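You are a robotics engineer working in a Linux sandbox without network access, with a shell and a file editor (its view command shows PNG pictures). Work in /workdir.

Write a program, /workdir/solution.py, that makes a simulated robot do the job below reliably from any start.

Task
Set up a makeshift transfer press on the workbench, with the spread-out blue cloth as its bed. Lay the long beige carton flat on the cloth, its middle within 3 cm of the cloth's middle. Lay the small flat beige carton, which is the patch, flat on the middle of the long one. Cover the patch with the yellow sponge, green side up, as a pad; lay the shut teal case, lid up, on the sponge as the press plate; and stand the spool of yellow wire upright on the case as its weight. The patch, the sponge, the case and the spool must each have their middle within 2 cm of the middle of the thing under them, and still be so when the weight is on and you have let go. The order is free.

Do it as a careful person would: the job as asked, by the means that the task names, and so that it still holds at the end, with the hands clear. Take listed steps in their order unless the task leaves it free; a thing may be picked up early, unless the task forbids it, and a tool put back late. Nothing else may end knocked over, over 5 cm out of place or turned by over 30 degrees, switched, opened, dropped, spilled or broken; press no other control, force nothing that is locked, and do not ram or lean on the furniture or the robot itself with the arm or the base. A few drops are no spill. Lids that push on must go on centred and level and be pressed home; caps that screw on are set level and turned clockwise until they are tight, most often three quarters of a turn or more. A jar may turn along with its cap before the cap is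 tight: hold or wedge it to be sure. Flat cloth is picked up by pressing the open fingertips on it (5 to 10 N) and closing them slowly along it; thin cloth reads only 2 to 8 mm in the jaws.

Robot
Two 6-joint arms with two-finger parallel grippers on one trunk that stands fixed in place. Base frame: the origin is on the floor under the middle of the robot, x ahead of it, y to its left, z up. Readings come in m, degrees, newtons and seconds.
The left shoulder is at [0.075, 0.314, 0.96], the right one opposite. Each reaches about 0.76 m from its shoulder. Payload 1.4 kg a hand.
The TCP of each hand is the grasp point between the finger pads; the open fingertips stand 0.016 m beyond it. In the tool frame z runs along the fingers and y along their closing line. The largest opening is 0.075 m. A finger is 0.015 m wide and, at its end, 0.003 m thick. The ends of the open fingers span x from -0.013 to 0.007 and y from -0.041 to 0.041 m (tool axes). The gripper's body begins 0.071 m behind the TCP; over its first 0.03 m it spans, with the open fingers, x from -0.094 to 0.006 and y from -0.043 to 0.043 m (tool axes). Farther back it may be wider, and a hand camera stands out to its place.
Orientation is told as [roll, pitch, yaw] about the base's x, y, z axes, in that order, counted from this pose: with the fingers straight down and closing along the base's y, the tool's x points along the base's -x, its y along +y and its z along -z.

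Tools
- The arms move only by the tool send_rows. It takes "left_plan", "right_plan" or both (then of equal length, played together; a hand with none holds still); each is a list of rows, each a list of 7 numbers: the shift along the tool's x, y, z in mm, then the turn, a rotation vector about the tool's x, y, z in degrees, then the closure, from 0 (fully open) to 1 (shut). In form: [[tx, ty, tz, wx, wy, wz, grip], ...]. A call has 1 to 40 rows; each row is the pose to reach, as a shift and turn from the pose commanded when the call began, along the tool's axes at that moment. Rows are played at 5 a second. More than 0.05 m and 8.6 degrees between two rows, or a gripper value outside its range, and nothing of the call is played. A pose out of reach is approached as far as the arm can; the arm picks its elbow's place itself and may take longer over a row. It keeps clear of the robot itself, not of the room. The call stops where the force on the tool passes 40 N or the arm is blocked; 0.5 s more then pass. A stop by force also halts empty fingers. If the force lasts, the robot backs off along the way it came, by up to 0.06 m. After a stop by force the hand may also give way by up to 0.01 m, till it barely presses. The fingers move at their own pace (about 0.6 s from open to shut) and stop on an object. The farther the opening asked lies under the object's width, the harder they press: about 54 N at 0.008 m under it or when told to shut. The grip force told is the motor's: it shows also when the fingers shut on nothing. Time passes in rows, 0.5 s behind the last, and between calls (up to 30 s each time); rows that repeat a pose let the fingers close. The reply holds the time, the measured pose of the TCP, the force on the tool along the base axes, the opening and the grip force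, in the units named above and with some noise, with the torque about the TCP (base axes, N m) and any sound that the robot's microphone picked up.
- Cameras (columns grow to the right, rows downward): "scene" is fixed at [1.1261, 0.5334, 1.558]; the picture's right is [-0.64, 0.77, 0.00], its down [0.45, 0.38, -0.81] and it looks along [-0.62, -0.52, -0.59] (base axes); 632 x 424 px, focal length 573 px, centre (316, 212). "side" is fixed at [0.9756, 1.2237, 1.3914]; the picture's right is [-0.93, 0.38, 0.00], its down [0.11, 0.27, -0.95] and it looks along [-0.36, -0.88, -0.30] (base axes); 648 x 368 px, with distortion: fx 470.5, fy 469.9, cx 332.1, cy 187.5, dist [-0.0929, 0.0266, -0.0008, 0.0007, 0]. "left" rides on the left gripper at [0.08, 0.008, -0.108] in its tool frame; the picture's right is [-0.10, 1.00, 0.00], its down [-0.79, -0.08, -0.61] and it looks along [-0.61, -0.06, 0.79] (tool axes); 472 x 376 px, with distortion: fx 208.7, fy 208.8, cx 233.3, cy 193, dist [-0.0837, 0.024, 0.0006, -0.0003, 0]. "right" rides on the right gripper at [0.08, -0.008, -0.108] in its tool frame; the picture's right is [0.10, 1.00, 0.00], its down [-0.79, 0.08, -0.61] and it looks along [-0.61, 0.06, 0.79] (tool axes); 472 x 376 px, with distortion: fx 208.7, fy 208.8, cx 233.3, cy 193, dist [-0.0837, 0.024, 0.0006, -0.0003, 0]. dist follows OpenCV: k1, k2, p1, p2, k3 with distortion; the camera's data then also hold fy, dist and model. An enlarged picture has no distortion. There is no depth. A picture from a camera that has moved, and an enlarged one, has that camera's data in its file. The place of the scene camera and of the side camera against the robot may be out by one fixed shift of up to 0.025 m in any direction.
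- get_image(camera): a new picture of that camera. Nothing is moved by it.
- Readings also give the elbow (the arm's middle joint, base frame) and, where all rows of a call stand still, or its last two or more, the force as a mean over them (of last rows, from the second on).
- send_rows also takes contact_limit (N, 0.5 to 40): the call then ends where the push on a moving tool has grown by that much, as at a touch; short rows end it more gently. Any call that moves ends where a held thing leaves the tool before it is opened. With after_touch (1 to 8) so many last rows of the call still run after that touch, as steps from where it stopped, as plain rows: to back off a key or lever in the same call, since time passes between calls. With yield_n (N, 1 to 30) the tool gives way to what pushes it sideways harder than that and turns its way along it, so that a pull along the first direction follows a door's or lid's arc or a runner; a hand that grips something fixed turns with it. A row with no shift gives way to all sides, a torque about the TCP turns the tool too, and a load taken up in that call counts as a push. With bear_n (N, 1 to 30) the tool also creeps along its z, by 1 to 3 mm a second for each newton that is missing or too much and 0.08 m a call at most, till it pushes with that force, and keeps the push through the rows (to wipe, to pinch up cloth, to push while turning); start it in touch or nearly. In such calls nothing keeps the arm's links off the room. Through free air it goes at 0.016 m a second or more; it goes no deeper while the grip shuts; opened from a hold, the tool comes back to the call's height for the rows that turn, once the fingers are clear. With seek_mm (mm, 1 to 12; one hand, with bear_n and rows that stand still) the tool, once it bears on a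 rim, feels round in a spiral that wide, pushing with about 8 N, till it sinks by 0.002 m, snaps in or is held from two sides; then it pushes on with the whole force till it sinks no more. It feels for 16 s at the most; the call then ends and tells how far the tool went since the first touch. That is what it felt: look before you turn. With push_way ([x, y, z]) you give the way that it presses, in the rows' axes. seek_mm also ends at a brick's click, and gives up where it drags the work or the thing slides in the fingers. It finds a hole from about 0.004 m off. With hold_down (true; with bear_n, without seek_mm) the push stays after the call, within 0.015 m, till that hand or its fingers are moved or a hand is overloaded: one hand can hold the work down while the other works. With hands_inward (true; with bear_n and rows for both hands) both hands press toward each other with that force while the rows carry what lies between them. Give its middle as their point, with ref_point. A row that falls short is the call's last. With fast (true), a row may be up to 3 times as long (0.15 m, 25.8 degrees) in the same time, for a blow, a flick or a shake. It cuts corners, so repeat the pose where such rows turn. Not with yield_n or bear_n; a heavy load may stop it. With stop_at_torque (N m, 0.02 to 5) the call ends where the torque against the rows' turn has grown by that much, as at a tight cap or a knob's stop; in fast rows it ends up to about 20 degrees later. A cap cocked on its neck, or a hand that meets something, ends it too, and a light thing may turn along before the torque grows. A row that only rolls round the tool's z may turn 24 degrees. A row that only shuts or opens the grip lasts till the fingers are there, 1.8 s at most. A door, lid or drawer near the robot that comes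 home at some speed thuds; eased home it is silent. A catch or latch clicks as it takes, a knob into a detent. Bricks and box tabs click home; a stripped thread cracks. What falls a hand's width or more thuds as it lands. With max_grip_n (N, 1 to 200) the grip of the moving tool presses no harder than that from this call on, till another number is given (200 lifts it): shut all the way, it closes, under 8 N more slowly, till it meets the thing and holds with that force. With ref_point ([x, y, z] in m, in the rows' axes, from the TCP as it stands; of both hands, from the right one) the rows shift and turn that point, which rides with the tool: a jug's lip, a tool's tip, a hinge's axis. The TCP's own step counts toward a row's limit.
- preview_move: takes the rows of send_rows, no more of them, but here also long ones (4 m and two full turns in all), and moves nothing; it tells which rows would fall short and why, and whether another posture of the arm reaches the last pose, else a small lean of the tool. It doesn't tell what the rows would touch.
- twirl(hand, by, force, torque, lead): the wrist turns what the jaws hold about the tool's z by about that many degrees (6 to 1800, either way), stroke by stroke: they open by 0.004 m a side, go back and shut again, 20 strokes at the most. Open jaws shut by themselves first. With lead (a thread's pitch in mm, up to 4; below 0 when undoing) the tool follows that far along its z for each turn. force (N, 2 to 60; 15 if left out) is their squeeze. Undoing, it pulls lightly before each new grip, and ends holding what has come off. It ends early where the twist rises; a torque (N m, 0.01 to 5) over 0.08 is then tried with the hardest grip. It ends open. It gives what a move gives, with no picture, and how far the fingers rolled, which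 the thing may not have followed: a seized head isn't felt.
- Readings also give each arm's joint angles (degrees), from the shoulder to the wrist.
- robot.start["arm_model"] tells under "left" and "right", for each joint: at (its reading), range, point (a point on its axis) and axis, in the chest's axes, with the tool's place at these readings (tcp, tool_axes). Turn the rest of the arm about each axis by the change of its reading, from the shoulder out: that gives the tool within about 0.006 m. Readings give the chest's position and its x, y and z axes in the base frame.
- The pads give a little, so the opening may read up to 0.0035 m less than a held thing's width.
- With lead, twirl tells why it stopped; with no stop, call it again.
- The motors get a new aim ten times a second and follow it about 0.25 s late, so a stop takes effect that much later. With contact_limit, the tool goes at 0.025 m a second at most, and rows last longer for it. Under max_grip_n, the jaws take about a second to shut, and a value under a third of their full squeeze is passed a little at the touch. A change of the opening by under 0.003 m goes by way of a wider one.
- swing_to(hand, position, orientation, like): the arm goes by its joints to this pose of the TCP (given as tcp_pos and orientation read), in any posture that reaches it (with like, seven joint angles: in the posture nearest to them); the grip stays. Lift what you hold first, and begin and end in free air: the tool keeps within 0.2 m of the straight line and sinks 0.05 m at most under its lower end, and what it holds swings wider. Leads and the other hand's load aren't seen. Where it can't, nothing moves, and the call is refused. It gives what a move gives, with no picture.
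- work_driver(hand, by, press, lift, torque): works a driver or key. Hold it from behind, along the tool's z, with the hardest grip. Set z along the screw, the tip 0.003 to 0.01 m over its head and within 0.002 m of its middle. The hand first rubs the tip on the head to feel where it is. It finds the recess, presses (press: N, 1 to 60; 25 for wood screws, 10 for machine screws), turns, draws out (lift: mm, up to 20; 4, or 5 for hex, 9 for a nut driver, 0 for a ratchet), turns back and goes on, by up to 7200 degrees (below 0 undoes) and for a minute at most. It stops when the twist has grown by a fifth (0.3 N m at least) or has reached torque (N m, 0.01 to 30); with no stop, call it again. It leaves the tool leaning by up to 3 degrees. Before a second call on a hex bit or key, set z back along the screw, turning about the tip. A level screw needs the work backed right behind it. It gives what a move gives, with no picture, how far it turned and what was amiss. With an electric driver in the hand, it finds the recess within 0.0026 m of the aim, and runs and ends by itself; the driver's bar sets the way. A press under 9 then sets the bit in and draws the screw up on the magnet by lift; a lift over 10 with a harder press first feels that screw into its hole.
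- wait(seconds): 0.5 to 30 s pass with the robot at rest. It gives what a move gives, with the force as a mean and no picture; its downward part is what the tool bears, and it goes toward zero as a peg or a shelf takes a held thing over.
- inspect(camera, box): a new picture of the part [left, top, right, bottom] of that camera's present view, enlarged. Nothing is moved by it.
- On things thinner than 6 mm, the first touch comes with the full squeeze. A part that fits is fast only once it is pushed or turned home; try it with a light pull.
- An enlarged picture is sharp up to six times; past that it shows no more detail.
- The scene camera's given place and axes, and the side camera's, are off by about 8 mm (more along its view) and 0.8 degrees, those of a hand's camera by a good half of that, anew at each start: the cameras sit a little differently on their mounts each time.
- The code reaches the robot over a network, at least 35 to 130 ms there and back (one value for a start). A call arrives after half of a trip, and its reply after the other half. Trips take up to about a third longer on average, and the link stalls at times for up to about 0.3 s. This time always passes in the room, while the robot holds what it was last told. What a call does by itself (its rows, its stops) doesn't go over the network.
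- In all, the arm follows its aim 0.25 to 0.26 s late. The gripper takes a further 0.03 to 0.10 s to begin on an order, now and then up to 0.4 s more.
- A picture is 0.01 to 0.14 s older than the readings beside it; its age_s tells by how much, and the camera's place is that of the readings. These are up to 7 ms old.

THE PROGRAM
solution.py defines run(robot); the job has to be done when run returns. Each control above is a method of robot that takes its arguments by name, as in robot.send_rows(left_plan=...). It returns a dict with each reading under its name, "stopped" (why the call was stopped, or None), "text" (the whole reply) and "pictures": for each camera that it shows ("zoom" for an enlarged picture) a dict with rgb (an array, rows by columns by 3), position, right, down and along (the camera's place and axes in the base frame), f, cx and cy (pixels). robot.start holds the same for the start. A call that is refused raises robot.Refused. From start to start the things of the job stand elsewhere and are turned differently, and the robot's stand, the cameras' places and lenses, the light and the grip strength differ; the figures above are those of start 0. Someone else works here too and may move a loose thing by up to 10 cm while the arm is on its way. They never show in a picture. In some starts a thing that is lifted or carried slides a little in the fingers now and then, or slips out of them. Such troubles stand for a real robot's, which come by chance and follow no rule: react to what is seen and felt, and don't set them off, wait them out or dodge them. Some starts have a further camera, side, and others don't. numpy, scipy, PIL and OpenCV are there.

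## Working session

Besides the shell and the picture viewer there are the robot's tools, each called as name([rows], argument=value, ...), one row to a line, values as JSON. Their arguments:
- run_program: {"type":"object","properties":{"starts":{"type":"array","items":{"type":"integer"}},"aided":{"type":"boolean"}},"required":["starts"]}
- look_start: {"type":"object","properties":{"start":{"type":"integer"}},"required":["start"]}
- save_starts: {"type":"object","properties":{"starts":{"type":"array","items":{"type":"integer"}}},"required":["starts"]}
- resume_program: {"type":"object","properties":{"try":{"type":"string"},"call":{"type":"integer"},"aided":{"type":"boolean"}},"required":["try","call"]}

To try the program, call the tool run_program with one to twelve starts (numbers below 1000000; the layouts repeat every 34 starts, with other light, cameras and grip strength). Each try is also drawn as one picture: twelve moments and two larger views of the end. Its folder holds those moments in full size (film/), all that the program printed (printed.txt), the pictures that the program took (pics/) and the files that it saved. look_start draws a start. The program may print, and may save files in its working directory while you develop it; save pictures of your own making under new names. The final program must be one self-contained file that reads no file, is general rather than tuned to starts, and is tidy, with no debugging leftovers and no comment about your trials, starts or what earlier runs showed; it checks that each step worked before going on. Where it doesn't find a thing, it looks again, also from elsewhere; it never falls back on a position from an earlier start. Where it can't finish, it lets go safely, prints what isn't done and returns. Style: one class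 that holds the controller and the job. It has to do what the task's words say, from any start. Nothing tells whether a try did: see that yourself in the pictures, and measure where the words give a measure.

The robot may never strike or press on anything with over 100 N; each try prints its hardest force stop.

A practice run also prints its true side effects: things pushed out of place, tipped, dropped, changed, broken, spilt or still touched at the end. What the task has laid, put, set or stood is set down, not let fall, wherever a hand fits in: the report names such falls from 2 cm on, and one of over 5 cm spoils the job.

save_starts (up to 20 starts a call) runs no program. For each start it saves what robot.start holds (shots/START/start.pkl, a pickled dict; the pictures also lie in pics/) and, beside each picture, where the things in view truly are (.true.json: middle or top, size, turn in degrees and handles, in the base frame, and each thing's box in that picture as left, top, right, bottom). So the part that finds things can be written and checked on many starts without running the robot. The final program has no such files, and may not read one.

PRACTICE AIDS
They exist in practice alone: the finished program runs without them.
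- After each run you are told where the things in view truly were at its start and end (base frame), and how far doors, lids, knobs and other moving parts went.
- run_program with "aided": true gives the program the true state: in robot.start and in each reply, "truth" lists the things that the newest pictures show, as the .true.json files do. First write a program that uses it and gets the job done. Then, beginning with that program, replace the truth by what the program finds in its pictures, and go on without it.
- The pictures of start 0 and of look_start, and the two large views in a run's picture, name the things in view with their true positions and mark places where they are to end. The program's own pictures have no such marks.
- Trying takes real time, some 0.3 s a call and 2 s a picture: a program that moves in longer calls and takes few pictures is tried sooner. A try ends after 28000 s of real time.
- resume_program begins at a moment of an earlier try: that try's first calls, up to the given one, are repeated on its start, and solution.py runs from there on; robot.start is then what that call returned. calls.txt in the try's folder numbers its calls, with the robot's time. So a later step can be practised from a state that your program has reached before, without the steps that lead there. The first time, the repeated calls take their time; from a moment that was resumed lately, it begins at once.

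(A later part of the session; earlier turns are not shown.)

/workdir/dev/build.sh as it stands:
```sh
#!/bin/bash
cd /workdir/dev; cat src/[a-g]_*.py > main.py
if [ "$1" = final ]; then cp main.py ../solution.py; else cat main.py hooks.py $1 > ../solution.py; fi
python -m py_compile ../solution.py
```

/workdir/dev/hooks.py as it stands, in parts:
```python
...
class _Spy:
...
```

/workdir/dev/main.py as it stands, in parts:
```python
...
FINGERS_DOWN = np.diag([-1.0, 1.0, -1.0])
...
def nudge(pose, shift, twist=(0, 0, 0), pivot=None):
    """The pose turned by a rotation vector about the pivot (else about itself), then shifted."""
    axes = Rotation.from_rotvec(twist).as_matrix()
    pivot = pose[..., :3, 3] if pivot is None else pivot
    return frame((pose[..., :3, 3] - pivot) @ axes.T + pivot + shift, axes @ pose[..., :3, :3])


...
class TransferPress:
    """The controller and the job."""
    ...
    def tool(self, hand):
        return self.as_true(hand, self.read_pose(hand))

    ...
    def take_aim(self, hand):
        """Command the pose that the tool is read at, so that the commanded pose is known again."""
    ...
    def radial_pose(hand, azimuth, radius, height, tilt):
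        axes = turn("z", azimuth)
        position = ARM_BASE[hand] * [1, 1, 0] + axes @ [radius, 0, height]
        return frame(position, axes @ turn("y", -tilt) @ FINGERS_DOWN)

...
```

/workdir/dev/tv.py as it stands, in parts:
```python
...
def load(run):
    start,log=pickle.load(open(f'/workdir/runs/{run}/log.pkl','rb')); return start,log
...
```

```bash
cd /workdir/dev; cat src/c_vision.py; cat hooks.py; cat vb.sh ed.py; ls ..
```

```text
    # ------------------------------------------------------------------ pictures

    def view_of(self, camera, picture):
        """An undistorted, white-balanced picture with the pose of its camera."""
        rgb, focal, centre = picture["rgb"], picture["f"], np.array([picture["cx"], picture["cy"]])
        if "dist" in picture:
            lens = np.array([[focal, 0, centre[0]], [0, picture["fy"], centre[1]], [0, 0, 1]])
            ideal = np.array([[focal, 0, centre[0]], [0, focal, centre[1]], [0, 0, 1]])
            rgb = cv2.undistort(rgb, lens, np.array(picture["dist"]), None, ideal)
        rgb = rgb.astype(np.float32)
        red, green, blue = cv2.split(np.log(cv2.GaussianBlur(rgb, (0, 0), 0.7) + 4))
        tint = cv2.merge([red - green, blue - green, green])
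        cloth = (tint[..., 1] > 0.3) & (abs(tint[..., 0] + 0.425) < 0.225) & (green > 3.7)
        if camera not in self.casts and cloth.sum() > 1500:
            self.casts[camera] = np.median(tint[cloth], axis=0) - CLOTH_TINT
        tint -= self.casts.get(camera, (0.22, -0.28, 5.1))
        likeness = {colour: np.minimum(np.interp(tint[..., 0], reds, (0, 1, 1, 0)),
                                       np.interp(tint[..., 1], blues, (0, 1, 1, 0))).astype(np.float32)
                    for colour, (reds, blues) in COLOURS.items()}
        likeness["beige"] *= ramp(tint[..., 2], -1.6, -0.9)
        likeness["shaded beige"] = np.maximum(likeness["shaded beige"], likeness["wood"] * ramp(tint[..., 2], -0.7, -1))
        likeness["shaded beige"] *= np.interp(tint[..., 2], (-2.3, -1.9, -0.7, -0.4), (0, 1, 1, 0.6))
        likeness["white"] *= ramp(tint[..., 2], -0.9, -0.5)
        axes = Rotation.from_matrix(np.array([picture["right"], picture["down"], picture["along"]]).T)
        return SimpleNamespace(rgb=rgb, tint=tint, likeness=likeness, focal=focal, centre=centre - 0.5,
                               pose=frame(picture["position"], axes.as_matrix()))

    @staticmethod
    def project(view, points):
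        """Pixels and depths of points."""
        local = (points - view.pose[:3, 3]) @ view.pose[:3, :3]
        depth = np.maximum(local[..., 2], 1e-3)
        return view.centre + view.focal * local[..., :2] / depth[..., None], depth

    @staticmethod
    def unproject(view, pixels, height):
        """Where the rays through the pixels meet a level plane; rays that miss it end far away."""
        rays = np.c_[(pixels - view.centre) / view.focal, np.ones(len(pixels))] @ view.pose[:3, :3].T
        return view.pose[:3, 3] + rays * (height - view.pose[2, 3]) / np.minimum(rays[:, 2:], -1e-3)

    @staticmethod
    def sample(image, pixels):
        """Values of an image between its pixels; zero outside it."""
        grid = np.clip(pixels, -9, 9999).astype(np.float32).reshape(len(pixels), -1, 2)
        return cv2.remap(image, grid, None, cv2.INTER_LINEAR).reshape(pixels.shape[:-1] + image.shape[2:])

    @staticmethod
    def hidden(eye, points, part, pose):
        """Which points a part hides from the eye."""
        inverse = np.linalg.inv(pose)
        eye, points = carry(inverse, eye[None])[0], carry(inverse, points)
        rate = (points - eye) @ part.planes[:, :3].T + 1e-12
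        meet = -(part.planes[:, :3] @ eye + part.planes[:, 3]) / rate
        enter = np.where(rate < 0, meet, 0).max(1)
        return enter < np.minimum(np.where(rate > 0, meet, np.inf).min(1),
                                  1 - 0.0002 / np.linalg.norm(points - eye, axis=1))

    def edges(self, view, name, pose, screens=()):
        """Stretches of outline of a thing's parts, as far as they are in sight: their points, outward ways
        and foreshortened lengths, the colour within, and the colour beyond if that belongs to the same thing."""
        eye, size = view.pose[:3, 3], np.array(view.rgb.shape[1::-1])
        for part, other in zip(PARTS[name], PARTS[name][::-1]):
            points, axes = carry(pose, part.spots), pose[:3, :3].T
            rays = unit(points - eye)
            pixels, depth = self.project(view, points)
            keep = np.sum(rays * (part.first @ axes), 1) * np.sum(rays * (part.second @ axes), 1) < 0
            keep &= (depth > 0.02) & np.all((pixels > 5) & (pixels < size - 6), 1)
            for screen, place in [*screens, (other, pose)]:
                if screen is not part:
                    keep[keep] = ~self.hidden(eye, points[keep], screen, place)
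            outward = np.cross(part.along @ axes, rays)
            outward, lengths = unit(outward), np.linalg.norm(outward, axis=1)
            outward *= np.where(np.sum(outward * ((part.first + part.second) @ axes), 1) < 0, -1, 1)[:, None]
            seam = self.hidden(eye, 2 * (points + 0.0005 * outward) - eye, other, pose)
            for chosen, beyond in ((keep & ~seam, None), (keep & seam, other.colour)):
                if chosen.any():
                    yield SimpleNamespace(points=points[chosen], outward=outward[chosen], lengths=lengths[chosen],
                                          within=part.colour, beyond=beyond)

    def find_edges(self, view, edge, reach):
        """Search across an expected edge.  Gives per point its normal in the picture, the offset (pixels) of
        what was found, and its strength."""
        pixels, depth = self.project(view, edge.points)
        normal = unit(self.project(view, edge.points + 1e-4 * edge.outward)[0] - pixels)
        reach = np.clip(reach * view.focal / depth, 1.5, 24)[:, None]
        steps = np.arange(-np.ceil(reach.max()) - 4, np.ceil(reach.max()) + 5)
        grid = (pixels[:, None, None] + steps[:, None, None] * normal[:, None, None]
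                + np.array([-1.2, 0, 1.2])[:, None] * (normal[:, None, None, ::-1] * [1, -1]))
        rgb, tint, within, beyond = (self.sample(image, grid).mean(2) for image in (
            view.rgb, view.tint, view.likeness[edge.within], view.likeness[edge.beyond or edge.within]))
        contrast = np.linalg.norm((tint[:, 2:] - tint[:, :-2]) * [1, 1, 0.5], axis=2)
        peak = (contrast[:, 3:-3] >= contrast[:, 2:-4]) & (contrast[:, 3:-3] >= contrast[:, 4:-2])
        inner, outer = np.maximum(within[:, 1:-7], within[:, 2:-6]), np.minimum(beyond[:, 6:-2], beyond[:, 7:-1])
        fits = (0.15 + 0.85 * inner) * (outer if edge.beyond else 1 - 0.5 * outer)
        strength = peak * ramp(contrast[:, 3:-3], 0.02, 0.14) * fits * (abs(steps[4:-4]) <= reach + 0.5)
        best = np.argmax(strength * np.exp(-0.5 * (steps[4:-4] / reach) ** 2), 1)
        rows = np.arange(len(pixels))
        change = np.diff(rgb[rows[:, None], best[:, None] + np.arange(2, 7)], axis=1)
        weight = np.maximum(np.sum(change * change.sum(1, keepdims=True), 2), 0) + 1e-6
        offset = steps[4:-4][best] + weight @ [-1.5, -0.5, 0.5, 1.5] / weight.sum(1)
        return normal, offset, strength[rows, best]

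    def fit(self, view, poses, spreads, camera_spread, pivot, screens=(), reach=0.006):
        """Move the things and the camera until the things' edges lie on the picture's.

        A spread tells how far a pose may be off: three shifts (m), then three turns (rad).  The
        camera turns about the pivot, and the view's pose is changed in place.  Gives the new
        poses, and the share of each thing's outline that was found.
        """
        names, start = list(poses), view.pose
        prior = 1 / (np.concatenate([camera_spread, *(spreads[name] for name in names)]) + 1e-6) ** 2
        state, moved, found = np.zeros(len(prior)), dict(poses), {}
        for span in np.geomspace(reach, 0.001, 8):
            information, pull = np.diag(prior), -prior * state
            for k, name in enumerate(names, 1):
                others = [(part, moved[other]) for other in names if other != name for part in PARTS[other]]
                centre, seen, whole = moved[name][:3, 3], 0, 0
                for edge in self.edges(view, name, moved[name], [*screens, *others]):
                    points = edge.points
                    normal, offset, strength = self.find_edges(view, edge, span)
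                    pixels, depth = self.project(view, points)
                    slope = np.c_[normal, -np.sum(normal * (pixels - view.centre), 1) / view.focal]
                    slope = slope @ view.pose[:3, :3].T
                    pixel = depth / view.focal
                    miss, noise = offset * pixel, np.hypot(0.0004, 0.4 * pixel)
                    rates = np.zeros((len(points), len(state)))
                    rates[:, :6] = -np.c_[slope, np.cross(points - pivot - state[:3], slope)]
                    rates[:, 6 * k:6 * k + 6] = np.c_[slope, np.cross(points - centre, slope)]
                    weight = 0.3 * edge.lengths * strength / noise ** 2 / (1 + (miss / np.hypot(noise, span / 3)) ** 2)
                    information += rates.T @ (rates * weight[:, None])
                    pull += rates.T @ (weight * miss)
                    hit = ramp(strength, 0.1, 0.4) * (abs(miss) < 2.5 * noise)
                    seen, whole = seen + edge.lengths @ hit, whole + edge.lengths @ ((hit > 0) | (not edge.beyond))
                found[name] = seen / max(whole, 10)
            state += np.linalg.solve(information, pull)
            view.pose = nudge(start, state[:3], state[3:6], pivot)
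            moved = {name: nudge(poses[name], state[6 * k:6 * k + 3], state[6 * k + 3:6 * k + 6])
                     for k, name in enumerate(names, 1)}
        return moved, found

    def match(self, view, poses, screens=(), shifts=np.zeros((1, 3))):
        """How well the things' colours fill their outlines, for each of many trial shifts (0 to 1)."""
        total, count = np.zeros(len(shifts)), 0
        for name, pose in poses.items():
            others = [(part, poses[other]) for other in poses if other != name for part in PARTS[other]]
            for edge in self.edges(view, name, pose, [*screens, *others]):
                rim, step = edge.points[::2] + shifts[:, None], 0.003 * edge.outward[::2]
                image = cv2.merge([view.likeness[edge.within], view.tint[..., 2]])
                inner, outer = (self.sample(image, self.project(view, rim + side * step)[0]) for side in (-1, 1))
                contrast = np.maximum(1 - outer[..., 0], 0.8 * ramp(abs(inner - outer)[..., 1], 0.1, 0.5))
                total += (inner[..., 0] * (0.15 + 0.85 * contrast)) @ edge.lengths[::2]
                count += edge.lengths[::2].sum()
        return total / max(count, 10)


# ======================= dev hooks =======================
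import pickle, copy, time, traceback
np.set_printoptions(precision=1, suppress=True, linewidth=220)
_V = open("verbose.txt", "w"); _LOG = []; _N = [0]; _T0 = time.time()
def _v(*a): print(f"[{_N[0]}]", *a, file=_V, flush=True)
_TN = {LONG: 'test leads carton', PATCH: 'bits carton', SPONGE: 'sponge', CASE: 'teal bit case', SPOOL: 'small yellow wire spool'}
class _Spy:
    def __init__(s, robot): s._r = robot; s.start = robot.start; s.Refused = robot.Refused; s.truth = {}; s.pic = None
    def __getattr__(s, n):
        def call(**k):
            _N[0] += 1
            r = getattr(s._r, n)(**k)
            if r.get('pictures'):
                s.pic = r['pictures']
                for t in r.get('truth') or []: s.truth[t['name']] = t
            if r.get('stopped') or 'short' in r.get('text', '') or 'sound' in r.get('text', ''):
                _v('   !!', n, r.get('stopped'), [l for l in r['text'].split('\n') if not l.startswith(('left_', 'right_', 'chest'))])
            return r
        return call
def _state(p): return copy.deepcopy({k: v for k, v in p.__dict__.items() if k not in ('robot', 'wholes', 'readings')} | {'readings': {k: v for k, v in p.readings.items() if k not in ('pictures', 'truth', 'arm_model')}})
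def _ps(T): return f"{T[:3,3]*1000} y{heading(T[:3,0]):.0f} t{np.degrees(np.arccos(np.clip(abs(T[2,2]),0,1))):.1f}"
def _tr(p, n):
    t = p.robot.truth.get(_TN[n]); return '' if t is None else f"TRUE {np.array(t['centre'])*1000} y{t.get('yaw',0)+90:.0f} t{t.get('tilt')}"
def _wrap(name, after, before=None):
    f = getattr(TransferPress, name, None)
    if f is None: return
    def g(p, *a, **k):
        b = before(p, *a, **k) if before else None
        try: r = f(p, *a, **k)
        except Exception as e: _v(name, 'RAISED', repr(e)); raise
        if after: after(p, r, b, *a, **k)
        return r
    setattr(TransferPress, name, g)
def _err(p, h): return f"err {p.errors[h][0]*1000} {Rotation.from_matrix(p.errors[h][1]).as_rotvec(degrees=True)}"
_F = {}
def _fit(p, r, b, *a, **k): _F.update({n: round(float(x), 2) for n, x in r[1].items()})
_wrap('fit', _fit)
def _look(p, r, b, h, names, *a, **k):
    _LOG.append(('look', _N[0], b, (h, names, *a), p.robot.pic, copy.deepcopy(p.robot.truth), _state(p)))
    _v('look', h, r, _err(p, h), {n: _F.get(n) for n in names}); _F2 = dict(_F); _F.clear()
    for n in names:
        if n in p.places: _v('      ', n, _ps(p.places[n]), _tr(p, n))
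    if h in p.held: n, T = p.held[h]; _v('       held', n, _F2.get(n), T[:3, 3] * 1000, _ps(p.tool(h) @ T), _tr(p, n))
_wrap('look', _look, lambda p, *a, **k: _state(p))
def _survey(p, r, b, *a, **k):
    _LOG.append(('survey', _N[0], b, a, p.robot.pic, copy.deepcopy(p.robot.truth), _state(p)))
    _v('survey', None if p.middle is None else p.middle * 1000, p.robot.truth.get('microfibre cloth', {}).get('centre'), p.pile)
    for n in p.places: _v('      ', n, _ps(p.places[n]), _tr(p, n))
_wrap('survey', _survey, lambda p, *a, **k: _state(p))
def _mv(tag): return lambda p, r, b, h, goal, *a, **k: _v(tag, h, _ps(goal), 'miss', (p.tool(h) - goal)[:3, 3] * 1000, f'calls {_N[0]-b} slack {p.slack(h, goal)*1000:.0f} F', p.readings[h + '_contact_force'], 'gap', p.gap(h))
_wrap('glide', _mv('glide'), lambda *a, **k: _N[0]); _wrap('travel', _mv('travel'), lambda *a, **k: _N[0])
_wrap('set_grip', lambda p, r, b, h, *a, **k: _v('grip', h, a, p.gap(h), p.readings[h + '_grip_force']))
_wrap('calibrate', lambda p, r, b, h: (_v('calib', h, p.mount_errors[h] * 1000, p.casts), _LOG.append(('calib', _N[0], None, (h,), p.robot.pic, None, _state(p)))))
for _n in ('pick', 'put', 'slide', 'look_around', 'move'):
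    _wrap(_n, None, lambda p, *a, _n=_n, **k: _v('==', _n, [x for x in a if isinstance(x, (str, bool))], 'clock', p.readings['clock'], f'real {time.time()-_T0:.0f}'))
def run(robot):
    try: TransferPress(_Spy(robot)).work()
    except Exception: traceback.print_exc(file=_V); print(traceback.format_exc()[-400:])
    finally: pickle.dump((robot.start, _LOG), open('log.pkl', 'wb')); _v(f'real {time.time()-_T0:.0f}')
#!/bin/bash
# vb.sh run from to [grep -v pattern]
awk -F'[][]' -v a=$2 -v b=$3 '$2>=a && $2<=b' /workdir/runs/$1/verbose.txt | grep -v "${4:-^NONE}" | sed 's/  */ /g; s/long carton/long/g; s/calls [0-9]* //' | cut -c1-${W:-170}
def sub(f,a,b):
    f='/workdir/dev/'+f; s=open(f).read(); assert s.count(a)==1,(f,s.count(a),a); open(f,'w').write(s.replace(a,b))
def swap(f,name,new):
    """replace a method by new text"""
    import re
    f='/workdir/dev/'+f; s=open(f).read(); m=re.search(r'(    @staticmethod\n)?    def '+name+r'\(.*?(?=\n    @staticmethod|\n    def |\n    # ---|\n\ndef |\Z)',s,re.S); assert m,name
    open(f,'w').write(s[:m.start()]+new.strip('\n')+'\n'+s[m.end():])
A,B,C,D,E,F,G=['src/'+n+'.py' for n in 'a_geom b_things c_vision d_plan e_move f_look g_job'.split()]
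__pycache__
dev
pics
runs
shots
solution.py
start0
```

View /workdir/dev/v.png

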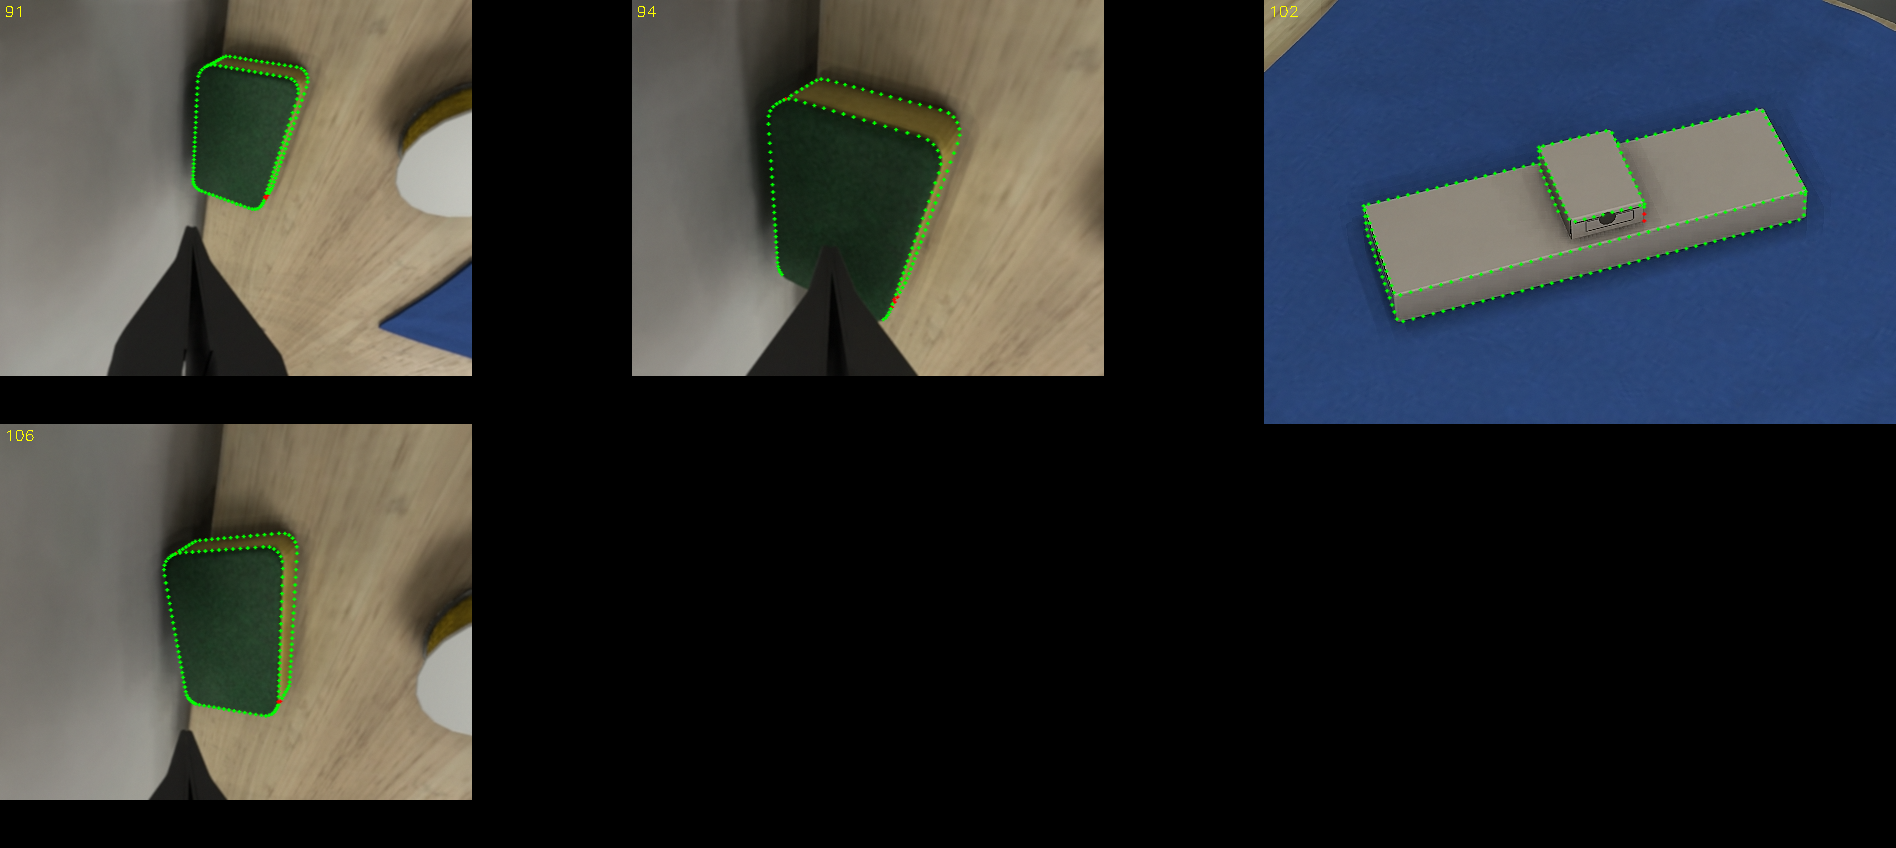

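```bash
cd /workdir/dev; ./vb.sh 030_start50 70 130; cat sl.py; cat x8.py
```

```text
[70] travel right [ 370.6 -112. 1000. ] y-149 t24.0 miss [0.7 3.8 0.8] slack 56 F [-3.9, -2.2, -2.0] gap 0.0748
[73] travel right [ 310.7 -148.2 1000. ] y-149 t24.0 miss [ 0.9 -1.1 -0.6] slack 58 F [3.7, 2.6, 2.2] gap 0.0748
[76] travel right [ 324.7 -51.5 1000. ] y-137 t24.0 miss [-2.6 -1.3 -0.8] slack 57 F [-1.6, -2.1, -1.9] gap 0.0748
[79] travel right [ 273.7 -99.4 1000. ] y-137 t24.0 miss [1.1 0.4 0.8] slack 58 F [3.2, 3.0, 2.4] gap 0.0748
[82] travel right [ 402.9 -180.7 1000. ] y-161 t24.0 miss [1.4 0.7 0.1] slack 56 F [-5.0, -1.4, -2.7] gap 0.0748
[85] travel right [ 336.8 -203.7 1000. ] y-161 t24.0 miss [-1.5 -0.9 -0.6] slack 58 F [4.4, 1.5, 3.0] gap 0.0748
[87] calib right [ 0.8 -0.3 3.7] {'scene': array([ 0.1, -0.2, 4.9]), 'right': array([ 0.1, -0.2, 4.9]), 'side': array([ 0.2, -0.3, 4.8]), 'left': array([ 0.1, -0.3, 4.9])
[88] grip right (1.0, 10) 0.0002 0.1
[89] travel right [ 468.2 -373.5 1028.3] y-177 t32.0 miss [ 1.6 1.1 -0.5] slack 7 F [-7.0, -0.4, -3.1] gap 0.0002
[91] look right True err [-14.7 4.5 -3.3] [ 0.9 -1.2 0.5] {'sponge': 0.98}
[91] sponge [ 474.6 -398.3 900. ] y2 t0.0 TRUE [ 495. -405. 916.] y90 tNone
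[92] glide right [ 475.1 -389.5 962. ] y-175 t32.0 miss [-0.6 0.3 -2.8] slack 45 F [9.4, 1.3, 1.6] gap 0.0002
[94] look right True err [-13.8 3.5 -5.5] [ 0.9 -1. 0.3] {'sponge': 0.97}
[94] sponge [ 474.6 -398.3 900. ] y2 t0.0 TRUE [ 495. -405. 916.] y90 tNone
[96] glide right [ 476.7 -392.8 951.3] y-175 t32.0 miss [-0.2 0.1 -1.6] slack 50 F [5.5, 0.3, 0.7] gap 0.0002
[98] glide right [ 452.2 -342.7 993.8] y-175 t31.5 miss [2.8 0.2 6.9] slack 24 F [-7.9, -1.8, -3.1] gap 0.0002
[99] travel right [ 340. -299.7 1080. ] y-180 t28.0 miss [ 0.1 -0.5 -1.5] slack 28 F [3.5, 1.4, 2.0] gap 0.0002
[100] grip right (0.0,) 0.0746 0.1
[102] survey [454.8 -60.7] [0.475, -0.069, 0.903] ['long', 'patch']
[102] case [368.8 164.1 900. ] y-0 t0.0 TRUE [390. 155. 908.] y180 t0
[102] spool [ 446. -276.8 900. ] y35 t0.0 TRUE [ 467. -283. 920.] y215 t0
[102] sponge [ 476. -398.1 900. ] y15 t0.0 TRUE [ 496. -405. 916.] y90 tNone
[102] long [456.8 -56. 906. ] y-40 t0.0 TRUE [476. -63. 913.] y140 t0
[102] patch [454.3 -54.7 922. ] y50 t0.5 TRUE [473. -62. 927.] y230 t0
[102] == move ['sponge'] clock 160.7 real 245
[102] == slide ['sponge'] clock 160.7 real 245
[103] grip right (1.0, 10) 0.0004 0.0
[104] travel right [ 468.4 -373.5 1028.3] y-174 t32.0 miss [-0.8 -0.5 1.3] slack 10 F [-7.0, -0.5, -3.3] gap 0.0004
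[106] look right True err [-15.6 3.5 -3.9] [ 0.8 -1.4 0.6] {'sponge': 0.98}
[106] sponge [ 476. -398.1 900. ] y17 t0.0 TRUE [ 496. -405. 916.] y90 tNone
[107] glide right [ 476. -389.2 962. ] y-172 t32.0 miss [ 1.1 0.6 -1.4] slack 48 F [1.8, 0.4, 0.5] gap 0.0004
[109] look right True err [-13.8 4.1 -5.5] [ 0.8 -1.2 0.5] {'sponge': 0.99}
[109] sponge [ 476. -398.1 900. ] y17 t0.0 TRUE [ 496. -405. 916.] y90 tNone
[110] glide right [ 477.7 -392.4 951.3] y-172 t32.0 miss [ 0.2 0.3 -2.3] slack 54 F [-0.6, 0.0, -0.3] gap 0.0004
[112] glide right [ 453.6 -342. 995.1] y-172 t31.7 miss [3.1 0.1 7.9] slack 27 F [-6.7, -1.8, -2.2] gap 0.0004
[113] travel right [ 340. -299.7 1080. ] y-180 t28.0 miss [ 0.2 -0.4 -1.9] slack 28 F [2.7, 0.5, 1.4] gap 0.0004
[114] grip right (0.0,) 0.0752 0.1
[116] survey [455.2 -60.3] [0.475, -0.069, 0.903] ['long', 'patch']
[116] case [368.8 164.1 900. ] y-0 t0.0 TRUE [390. 155. 908.] y180 t0
[116] spool [ 446. -276.8 900. ] y35 t0.0 TRUE [ 467. -283. 920.] y215 t0
[116] sponge [ 456. -348.1 900. ] y17 t0.0 TRUE [ 481. -365. 933.] y90 tNone
[116] long [456.8 -56. 906. ] y-40 t0.0 TRUE [476. -63. 913.] y140 t0
[116] patch [454.2 -54.7 921.9] y50 t0.6 TRUE [473. -62. 927.] y230 t0
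[116] == move ['sponge'] clock 189.8 real 295
[116] == pick ['sponge'] clock 189.8 real 295
[116] grip right (0.0, 10) 0.0752 0.1
[117] travel right [ 427.3 -352.3 1005.4] y-159 t26.0 miss [ 1.2 -1.8 -0.2] slack 46 F [-4.1, 1.2, -1.6] gap 0.0752
[119] look right False err [-13.8 4.1 -5.5] [ 0.8 -1.2 0.5] {'sponge': 0.16}
[119] sponge [ 456. -348.1 900. ] y17 t0.0 TRUE [ 481. -365. 933.] y90 tNone
[119] pick RAISED Setback('the sponge is not where it was')
[119] move RAISED Setback('the sponge is not where it was')
[120] travel right [ 340. -299.7 1080. ] y-180 t28.0 miss [0.7 0.6 0.2] slack 28 F [0.1, -0.5, -1.8] gap 0.0752
[122] survey [455.7 -60.2] [0.475, -0.069, 0.903] ['long', 'patch']
[122] case [368.8 164.1 900. ] y-0 t0.0 TRUE [390. 155. 908.] y180 t0
[122] spool [ 446. -276.8 900. ] y35 t0.0 TRUE [ 467. -283. 920.] y215 t0
[122] long [456.8 -56. 906. ] y-40 t0.0 TRUE [476. -63. 913.] y140 t0
[122] patch [454.2 -54.7 921.9] y50 t0.6 TRUE [473. -62. 927.] y230 t0
[122] == look_around [] clock 197.6 real 308
[123] travel left [ 311.4 71.1 1060. ] y138 t22.0 miss [-1.2 -3.9 -0. ] slack 27 F [-3.4, 2.8, -3.7] gap 0.0751
[128] travel left [ 163.5 -23.9 1060. ] y108 t22.0 miss [ 1.7 -0.9 -0.5] slack 28 F [2.1, -1.2, 0.3] gap 0.0751
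# slides: posture and outcome
from tv import *
import re
for run in sorted(sum((glob.glob('/workdir/runs/'+a+'*') for a in sys.argv[1:]),[])):
    start,log=pickle.load(open(run+'/log.pkl','rb')); V=open(run+'/verbose.txt').read()
    for m in re.finditer(r"\[(\d+)\] == slide \['([a-z ]+)'\]",V):
        n,name=int(m[1]),m[2]
        k=[i for i,e in enumerate(log) if e[1]>n and e[0]=='survey']
        looks=[e for e in log[:k[0] if k else None] if e[0]=='look' and e[1]>n]
        if not looks: continue
        e=looks[-1]; p=revive(start,e[-1],e[4]); h=e[3][0]; T=p.tool(h); q=p.readings[h+'_joint angles']
        d=(np.array(log[k[0]][5][TN[name]]['centre'])-e[5][TN[name]]['centre'])*1000 if k and e[5] and TN[name] in log[k[0]][5] else None
        inw=p.inward(h,T); lean=np.degrees(np.arcsin(T[2,1]))
        print(run[-11:],n,name[:5],h[0],len(looks),f'tilt {np.degrees(np.arccos(-T[2,2])):.0f} y-lean {lean:.0f} x.z {T[2,0]:.2f} q',np.round(q),'moved',d)

def run(robot):
    spy = _Spy(robot); p = TransferPress(spy); rng = np.random.default_rng(int(robot.start['pictures']['scene']['rgb'].sum()))
    out = open('data.txt', 'w')
    for h in HANDS: p.wake(h); p.park(h)
    def true(n):
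        spy.get_image(camera='scene'); return np.array(spy.truth[_TN[n]]['centre'])
    p.survey()
    for name, h in ((SPOOL, 'right'), (LONG, 'left')):
        p.approach(name, None, p.plan(name, None, [h], sliding=True)); home = p.places[name][:3, 3].copy(); t0 = true(name)
        for trial in range(13):
            place = p.places[name]; inw = p.inward(h, place); others = {k: v for k, v in p.places.items() if k != name}
            back = home - place[:3, 3]; along = inw if name == SPOOL else place[:3, 0] * np.sign(place[:3, 0] @ inw)
            way = unit(back) if np.linalg.norm(back) > 0.03 else along
            if name == LONG: way = along * np.sign(way @ along)
            for _ in range(500):
                tilt, roll, press = rng.uniform(25, 80), rng.uniform(-88, 88), rng.choice([2.5, 5])
                spot = place[:3, 3] + SIZE[name][2] * UP - 0.004 * way + (0.035 * along if name == LONG else 0)
                axes = turn('z', heading(-inw)) @ turn('y', -tilt) @ FINGERS_DOWN @ turn('z', roll)
                tips = np.array(list(product((-0.002, 0.006), (-0.003, 0.003), [0.016]))) @ axes.T
                pose = frame(spot - tips[tips[:, 2].argmin()], axes)
                cost, blocked = p.room(h, np.array([pose, nudge(pose, 0.02 * way)]), place[2, 3], others, SHUT_FINGERS, 0.012)
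                if np.isfinite(cost).all() and not np.any(list(blocked.values())): break
            else: continue
            try:
                high = p.stand_off(h, pose, 0.12)
                p.glide(h, p.within_reach(h, frame(high[:3, 3], p.tool(h)[:3, :3])), step=0.025); p.glide(h, high)
                p.glide(h, p.stand_off(h, pose, 0.04), 0.004); seen = p.look(h, [name], 0.02)
                pose = nudge(pose, p.places[name][:3, 3] - place[:3, 3])
                p.glide(h, nudge(pose, 0.003 * UP), 0.0025, step=0.006); a = p.tool(h)[:3, 3]
                rows = np.arange(22); shares, presses = np.interp(rows, (7, 16), (0, 1)), np.interp(rows, (0, 4, 18, 21), (0, 1, 1, 0))
                p.follow(h, nudge(pose, shares[:, None] * 0.02 * way), press * presses); b = p.tool(h)[:3, 3]
                p.rise(h, 0.04); t1 = true(name); d = t1 - t0; t0 = t1; p.places[name] = nudge(p.places[name], d)
                print(name[:4], f'{tilt:.0f} {roll:.0f} {press} {way @ inw:.1f} {(b - a) @ way * 1000:.0f} {(b - a)[2] * 1000:.0f} {d @ way * 1000:.0f}', int(seen), file=out, flush=True)
            except Setback as e: print(name, e)
        p.rise(h, 0.08); p.park(h)
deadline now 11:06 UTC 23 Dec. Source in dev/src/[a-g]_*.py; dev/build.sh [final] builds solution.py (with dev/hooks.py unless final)
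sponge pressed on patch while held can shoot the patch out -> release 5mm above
```

```bash
cd /workdir/dev; ./vb.sh 030_start49 0 22 | head -60; cat ../runs/030_start49/calls.txt | head -12 | cut -c1-250; cat tp.py
```

```text
[2] !! send_rows None ['clock: 1.7', "left hand out of reach, approached as far as the arm can: row 1 (row 1: the arm would meet the robot's body; short by 0.005 m and 1.
[2] glide left [ 240.8 312.7 1020. ] y-176 t30.0 miss [ 0. -0.2 -146.5] slack 43 F [-0.4, 0.4, 0.5] gap 0.0752
[2] grip left (0.0,) 0.0752 0.0
[3] !! send_rows None ['clock: 2.5', "left hand out of reach, approached as far as the arm can: row 1 (row 1: the arm would meet the robot's body; short by 0.033 m and 4.
[4] !! send_rows None ['clock: 3.3', "left hand out of reach, approached as far as the arm can: row 1 (row 1: the arm would meet the robot's body; short by 0.03 m and 0.0
[5] !! send_rows None ['clock: 4.0', "left hand out of reach, approached as far as the arm can: row 1 (row 1: the arm would meet the robot's body; short by 0.029 m and 0.
[6] !! send_rows None ['clock: 4.8', "left hand out of reach, approached as far as the arm can: row 1 (row 1: the arm would meet the robot's body; short by 0.029 m and 0.
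[6] glide left [240.8 312.5 933.5] y159 t39.1 miss [ 0.6 1. -60.7] slack 11 F [-0.4, -0.7, 1.7] gap 0.0752
[8] glide right [ 307. -299.9 1020. ] y-180 t30.0 miss [-1.4 0.1 0.1] slack 58 F [-2.5, 0.8, -4.5] gap 0.0754
[9] !! send_rows None ['clock: 8.8', "left hand out of reach, approached as far as the arm can: row 1 (row 1: the arm would meet the robot's body; short by 0.028 m and 0.
[9] travel left [ 339.3 319.6 1080. ] y-176 t28.0 miss [ -97.9 -6.4 -207.7] slack 32 F [-1.1, -0.9, 2.0] gap 0.0752
[10] travel right [ 340. -299.9 1080. ] y-180 t28.0 miss [ 1.4 -0.4 -1.4] slack 32 F [-4.2, 0.3, -5.3] gap 0.0754
[11] survey [506.2 -46.4] [0.524, -0.069, 0.903] []
[11] case [480.9 180.3 900. ] y-1 t0.0 TRUE [497. 155. 908.] y180 t0
[11] spool [ 630.4 -373.5 900. ] y35 t0.0 TRUE [ 647. -394. 920.] y67 t0
[11] sponge [ 427.6 -362.3 900. ] y-1 t0.0 TRUE [ 445. -384. 916.] y90 tNone
[11] long [793.3 211.6 900. ] y-0 t0.0 TRUE [806. 189. 908.] y180 t0
[11] patch [555.6 212.3 900. ] y14 t0.0 TRUE [570. 187. 906.] y13 t0
[11] == move ['long'] clock 10.1 real 19
[11] == slide ['long'] clock 10.1 real 19
[11] grip left (0.0,) 0.0752 0.0
[12] !! send_rows None ['clock: 12.9', "left hand out of reach, approached as far as the arm can: row 1 (row 1: the arm would meet the robot's body; short by 0.037 m and 
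[12] travel left [ 423.4 17.9 1000. ] y142 t24.0 miss [-182.1 295.3 -127.8] slack 43 F [-1.5, -1.2, 0.5] gap 0.0752
[15] !! send_rows None ['clock: 15.0', "left hand out of reach, approached as far as the arm can: row 1 (row 1: the arm would meet the robot's body; short by 0.039 m and 
[15] travel left [ 368.1 60.8 1000. ] y142 t24.0 miss [-126.9 252.4 -127.9] slack 58 F [-1.3, -1.2, 1.1] gap 0.0752
[17] calib left [ 4.5 0.6 -1.7] {'scene': array([ 0. , -0.2, 4.9]), 'right': array([ 0.1, -0.2, 5.2]), 'side': array([ 0.1, -0.2, 4.8])}
[18] grip left (1.0, 10) 0.0001 0.0
[19] !! send_rows None ['clock: 22.7', "left hand out of reach, approached as far as the arm can: row 1 (row 1: the arm would meet the robot's body; short by 0.037 m and 
[19] travel left [ 686.5 198.1 1007.3] y111 t65.0 miss [-445.2 115.1 -135.9] slack 47 F [-0.6, 0.6, 1.3] gap 0.0001
[21] look left False err [0. 0. 0.] [0. 0. 0.] {'long': 0.0}
[21] long [793.3 211.6 900. ] y-0 t0.0 TRUE [806. 189. 908.] y180 t0
[21] slide RAISED Setback('the long is not where it was')
[21] move RAISED Setback('the long is not where it was')
[22] grip left (0.0,) 0.0742 0.0
1 0.9 s swing_to
2 1.7 s send_rows
3 2.5 s send_rows
4 3.3 s send_rows
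5 4.0 s send_rows
6 4.8 s send_rows
7 5.6 s swing_to
8 8.0 s send_rows
9 8.8 s send_rows
10 10.1 s send_rows
11 10.2 s get_image
12 12.9 s send_rows
from tv import *
for s in map(int,sys.argv[1:]) if sys.argv[1:] else range(34):
    st=pickle.load(open(f'/workdir/shots/{s}/start.pkl','rb')); r=Replay(st); r.pic=st['pictures']; p=TransferPress(r); p.survey()
    from lay import truth
    T=truth(s); B=true_poses(T.values()); mid=np.array(T['microfibre cloth']['centre']); sh=np.r_[mid[:2]-p.middle,0]
    p.places=B; p.middle=mid[:2]; p.cloth=(p.cloth+sh[:2]).astype(np.float32); p.wall[3]+=sh@p.wall[:3]
    o=f'{s:2d} '; z=CLOTH_TOP; t=time.time()
    for n in LAYERS:
        goal=np.array([mid[0],mid[1],z]); o+=f'|{n[:4]} '
        for k in range(3):
            b=p.plan(n,goal) or p.plan(n,None,sliding=True)
            if b is None: o+='NONE '; break
            L=np.linalg.inv(B[n])@b.pose; tilt=np.degrees(np.arccos(-b.pose[2,2])); off=np.linalg.norm((L@[*PAD,1])[:2]); q=p.joints_for(b.hand,b.pose)[0]
            bl="".join("["+x[:4]+"]" for x in b.blockers)
            for x in b.blockers: B[x]=frame([mid[0]-.1,mid[1]-.12,CLOTH_TOP])
            if b.sliding: o+=f'SLIDE({b.stroke[0]*100:.0f},{b.stroke[1]*100:.0f} t{tilt:.0f} r{q[5]:.0f} o{off*1000:.0f}){bl} '; B[n]=nudge(B[n],b.stroke); continue
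            on=p.settings(b.hand,n,p.clamped(n,np.linalg.inv(L))[None],goal,{k:v for k,v in B.items() if k!=n})[1][0]
            o+=f'{b.hand[0]}{tilt:.0f} o{off*1000:.0f}{"" if on<3.9 else f" on{on:.0f}"}{bl}'; break
        B[n]=frame(goal,turn('z',heading(goal-ARM_BASE[b.hand if b else 'right']))); z+=SIZE[n][2]; p.pile.append(n)
    print(o,f'{time.time()-t:.1f}')
```

```bash
cd /workdir/dev; sed -n 1,4p ../runs/030_start49/verbose.txt | cut -c1-900; python - <<'E'
import pickle,numpy as np
np.set_printoptions(precision=3,suppress=True,linewidth=200)
for s in range(40):
    st=pickle.load(open(f'/workdir/shots/{s}/start.pkl','rb'))
    o=''
    for h,y in (('left',.3),('right',-.3)):
        p=np.array(st[h+'_tcp_pos']); r=np.hypot(p[0]-.06,p[1]-y)
        o+=f" {h[0]} {p} r{r:.2f} az{np.degrees(np.arctan2(p[1]-y,p[0]-.06)):4.0f} o{np.round(st[h+'_orientation'])}"
    print(s,o)
E
```

```text
[2]    !! send_rows None ['clock: 1.7', "left hand out of reach, approached as far as the arm can: row 1 (row 1: the arm would meet the robot's body; short by 0.005 m and 1.0 degrees)", "left joints allow a turn about the tool's z of: [70.0, 0.0]"]
[2] glide left [ 240.8  312.7 1020. ] y-176 t30.0 miss [   0.    -0.2 -146.5] calls 1 slack 43 F [-0.4, 0.4, 0.5] gap 0.0752
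[2] grip left (0.0,) 0.0752 0.0
[3]    !! send_rows None ['clock: 2.5', "left hand out of reach, approached as far as the arm can: row 1 (row 1: the arm would meet the robot's body; short by 0.033 m and 4.0 degrees)", "left joints allow a turn about the tool's z of: [60.0, 0.0]"]
0  l [0.297 0.565 0.888] r0.36 az  48 o[1. 0. 0.] r [ 0.397 -0.297  0.884] r0.34 az   0 o[ 0. -0.  1.]
1  l [0.496 0.301 0.886] r0.44 az   0 o[ 0.  0. -0.] r [ 0.494 -0.299  1.034] r0.43 az   0 o[ -0. -28.   1.]
2  l [0.306 0.298 1.033] r0.25 az  -0 o[-0.  0. -1.] r [ 0.238 -0.461  1.034] r0.24 az -42 o[ 0. -0. -0.]
3  l [0.498 0.299 0.885] r0.44 az  -0 o[ 0. -0. -0.] r [ 0.493 -0.299  1.036] r0.43 az   0 o[ -0. -28.   1.]
4  l [0.394 0.3   0.89 ] r0.33 az   0 o[ 0.  1. -0.] r [ 0.398 -0.3    0.884] r0.34 az   0 o[-0. -0.  1.]
5  l [0.397 0.3   0.886] r0.34 az  -0 o[ 0. -0. -0.] r [ 0.306 -0.3    0.884] r0.25 az  -0 o[ 0. -0.  0.]
6  l [0.306 0.298 1.029] r0.25 az  -0 o[-0. -0. -0.] r [ 0.498 -0.299  1.036] r0.44 az   0 o[ -1. -29.   1.]
7  l [0.397 0.303 0.885] r0.34 az   0 o[0. 0. 0.] r [ 0.306 -0.3    0.885] r0.25 az  -0 o[-0. -0.  1.]
8  l [0.303 0.301 1.033] r0.24 az   0 o[ 0.  1. -0.] r [ 0.497 -0.304  1.037] r0.44 az  -1 o[ -1. -29.  -0.]
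9  l [0.303 0.3   1.033] r0.24 az   0 o[ 0.  1. -1.] r [ 0.237 -0.462  1.034] r0.24 az -43 o[-0.  0. -0.]
10  l [0.399 0.299 0.885] r0.34 az  -0 o[ 0. -0. -0.] r [ 0.307 -0.301  0.884] r0.25 az  -0 o[ 0. -0.  0.]
11  l [0.306 0.3   1.033] r0.25 az  -0 o[ 0. -0. -0.] r [ 0.497 -0.299  1.036] r0.44 az   0 o[ -0. -29.   1.]
12  l [0.499 0.302 0.888] r0.44 az   0 o[-0. -0.  0.] r [ 0.496 -0.304  1.035] r0.44 az  -0 o[ -0. -28.   0.]
13  l [0.397 0.302 0.886] r0.34 az   0 o[ 0. -0.  0.] r [ 0.306 -0.302  0.884] r0.25 az  -0 o[-0. -0.  0.]
14  l [0.303 0.298 1.032] r0.24 az  -0 o[-0.  1. -1.] r [ 0.497 -0.299  1.036] r0.44 az   0 o[ -1. -29.   1.]
15  l [0.241 0.313 0.874] r0.18 az   4 o[ 13. -37. -20.] r [ 0.306 -0.302  0.884] r0.25 az  -1 o[-0. -0.  0.]
16  l [0.498 0.302 0.884] r0.44 az   0 o[-0. -0.  0.] r [ 0.497 -0.299  1.036] r0.44 az   0 o[ -0. -29.   1.]
17  l [0.398 0.301 0.885] r0.34 az   0 o[-0. -0.  0.] r [ 0.302 -0.303  0.884] r0.24 az  -1 o[-0.  1.  0.]
18  l [0.395 0.303 0.888] r0.33 az   0 o[ 0.  0. -0.] r [ 0.307 -0.3    0.884] r0.25 az   0 o[-0. -0.  1.]
19  l [0.306 0.3   1.028] r0.25 az  -0 o[ 0. -0. -1.] r [ 0.498 -0.301  1.035] r0.44 az  -0 o[ -0. -29.   0.]
20  l [0.398 0.303 0.886] r0.34 az   1 o[ 0. -0.  0.] r [ 0.307 -0.302  0.884] r0.25 az  -1 o[-0. -0.  0.]
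21  l [0.305 0.298 0.885] r0.25 az  -0 o[-0. -0. -0.] r [ 0.397 -0.3    0.885] r0.34 az  -0 o[0. 0. 0.]
22  l [0.397 0.297 0.885] r0.34 az  -0 o[-0.  0. -0.] r [ 0.307 -0.302  0.884] r0.25 az  -1 o[-0. -0. -0.]
23  l [0.397 0.297 0.885] r0.34 az  -0 o[-0.  0. -1.] r [ 0.307 -0.302  0.885] r0.25 az  -1 o[-0. -0.  0.]
24  l [0.305 0.3   1.033] r0.24 az   0 o[ 0.  0. -0.] r [ 0.497 -0.299  1.036] r0.44 az   0 o[ -0. -29.   1.]
25  l [0.305 0.302 1.028] r0.25 az   1 o[0. 0. 0.] r [ 0.498 -0.3    1.036] r0.44 az   0 o[  1. -29.   0.]
26  l [0.306 0.3   1.033] r0.25 az   0 o[-0. -0. -0.] r [ 0.238 -0.462  1.034] r0.24 az -42 o[-0. -0. -0.]
27  l [0.397 0.301 0.885] r0.34 az   0 o[ 0.  0. -0.] r [ 0.306 -0.3    0.884] r0.25 az   0 o[-0. -0.  1.]
28  l [0.399 0.301 0.885] r0.34 az   0 o[-0. -0.  0.] r [ 0.307 -0.303  0.884] r0.25 az  -1 o[-0. -0.  0.]
29  l [0.398 0.3   0.885] r0.34 az  -0 o[ 0. -0. -1.] r [ 0.306 -0.298  0.884] r0.25 az   1 o[ 0. -0.  0.]
30  l [0.32  0.543 0.887] r0.36 az  43 o[1. 0. 0.] r [ 0.398 -0.303  0.885] r0.34 az  -1 o[-0. -0.  0.]
31  l [0.306 0.299 1.033] r0.25 az  -0 o[-0.  0. -0.] r [ 0.497 -0.3    1.036] r0.44 az   0 o[ -1. -29.   0.]
32  l [0.305 0.3   1.033] r0.25 az   0 o[ 0.  0. -1.] r [ 0.497 -0.3    1.035] r0.44 az  -0 o[  0. -29.   0.]
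33  l [0.497 0.298 0.885] r0.44 az  -0 o[-0. -0. -0.] r [ 0.496 -0.299  1.035] r0.44 az   0 o[ -0. -28.   1.]
34  l [0.297 0.564 0.888] r0.35 az  48 o[ 1. -0.  0.] r [ 0.397 -0.301  0.884] r0.34 az  -0 o[-0.  0.  0.]
35  l [0.496 0.301 0.886] r0.44 az   0 o[-0.  0.  0.] r [ 0.494 -0.299  1.034] r0.43 az   0 o[ -0. -28.   1.]
36  l [0.306 0.298 1.033] r0.25 az  -0 o[-0.  0. -1.] r [ 0.237 -0.463  1.034] r0.24 az -43 o[-0.  0. -0.]
37  l [0.498 0.301 0.882] r0.44 az   0 o[-0. -0.  0.] r [ 0.494 -0.303  1.036] r0.43 az  -0 o[ -0. -28.   0.]
38  l [0.394 0.302 0.889] r0.33 az   0 o[ 0.  1. -0.] r [ 0.398 -0.302  0.884] r0.34 az  -0 o[-0. -0.  0.]
39  l [0.397 0.302 0.886] r0.34 az   0 o[ 0. -0.  0.] r [ 0.306 -0.3    0.884] r0.25 az   0 o[-0. -0.  1.]
```

```bash
cd /workdir/dev; python sl.py 02 030 2>&1 | grep spon; ls ../runs/030_start49/ ../runs/030_start49/film
```

```text
../runs/030_start49/:
calls.txt
film
film.png
log.pkl
pics
printed.txt
solution.py
verbose.txt

../runs/030_start49/film:
00_0s.png
01_261s.png
02_591s.png
03_1060s.png
04_1254s.png
05_1284s.png
06_1394s.png
07_1407s.png
08_1433s.png
09_1445s.png
10_1458s.png
11_1485s.png
```

```bash
cd /workdir/dev; python - <<'E'
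import cv2,numpy as np,glob
ims=[cv2.imread(f) for f in sorted(glob.glob('/workdir/shots/15/pics/*.png')) if 'scene' in f or 'side' in f or 'left' in f]
h=424
ims=[cv2.resize(i,(int(i.shape[1]*h/i.shape[0]),h)) for i in ims]
cv2.imwrite('v.png',np.hstack(ims))
E
cat > x9.py <<'E'

def run(robot):
    spy = _Spy(robot); p = TransferPress(spy); h = 'left'
    p.take_aim(h); start = p.tool(h)
    def prev(tag, poses):
        steps = np.linalg.inv(p.aims[h]) @ np.array(poses)
        rows = np.c_[1000 * steps[:, :3, 3], Rotation.from_matrix(steps[:, :3, :3]).as_rotvec(degrees=True), np.zeros(len(steps))]
        r = robot.preview_move(left_plan=rows.tolist()); print(tag, r['text'][:330].replace('\n', ' | '), [k for k in r if not k.startswith(('left', 'right', 'chest'))] if tag == 0 else '')
    for k, (dx, dz) in enumerate([(0, 0), (0.005, 0), (0.02, 0), (0.02, 0.02), (0.035, 0.02), (0.05, 0.05), (0.06, 0.15)]):
        prev(k, [nudge(start, [dx, 0, dz])])
    goal = p.radial_pose(h, p.homes[h], 0.25, 1.02, 30)
    angles = Rotation.from_matrix(goal[:3, :3] @ FINGERS_DOWN).as_euler("xyz", degrees=True)
    try:
        r = robot.swing_to(hand=h, position=goal[:3, 3].tolist(), orientation=angles.tolist(), like=list(p.readings[h + "_joint angles"]))
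        print(r['text'][:700], [k for k in r if not k.startswith(('chest'))])
    except robot.Refused as e: print('refused', e)
E
./build.sh x9.py
```

```text
(no output)
```

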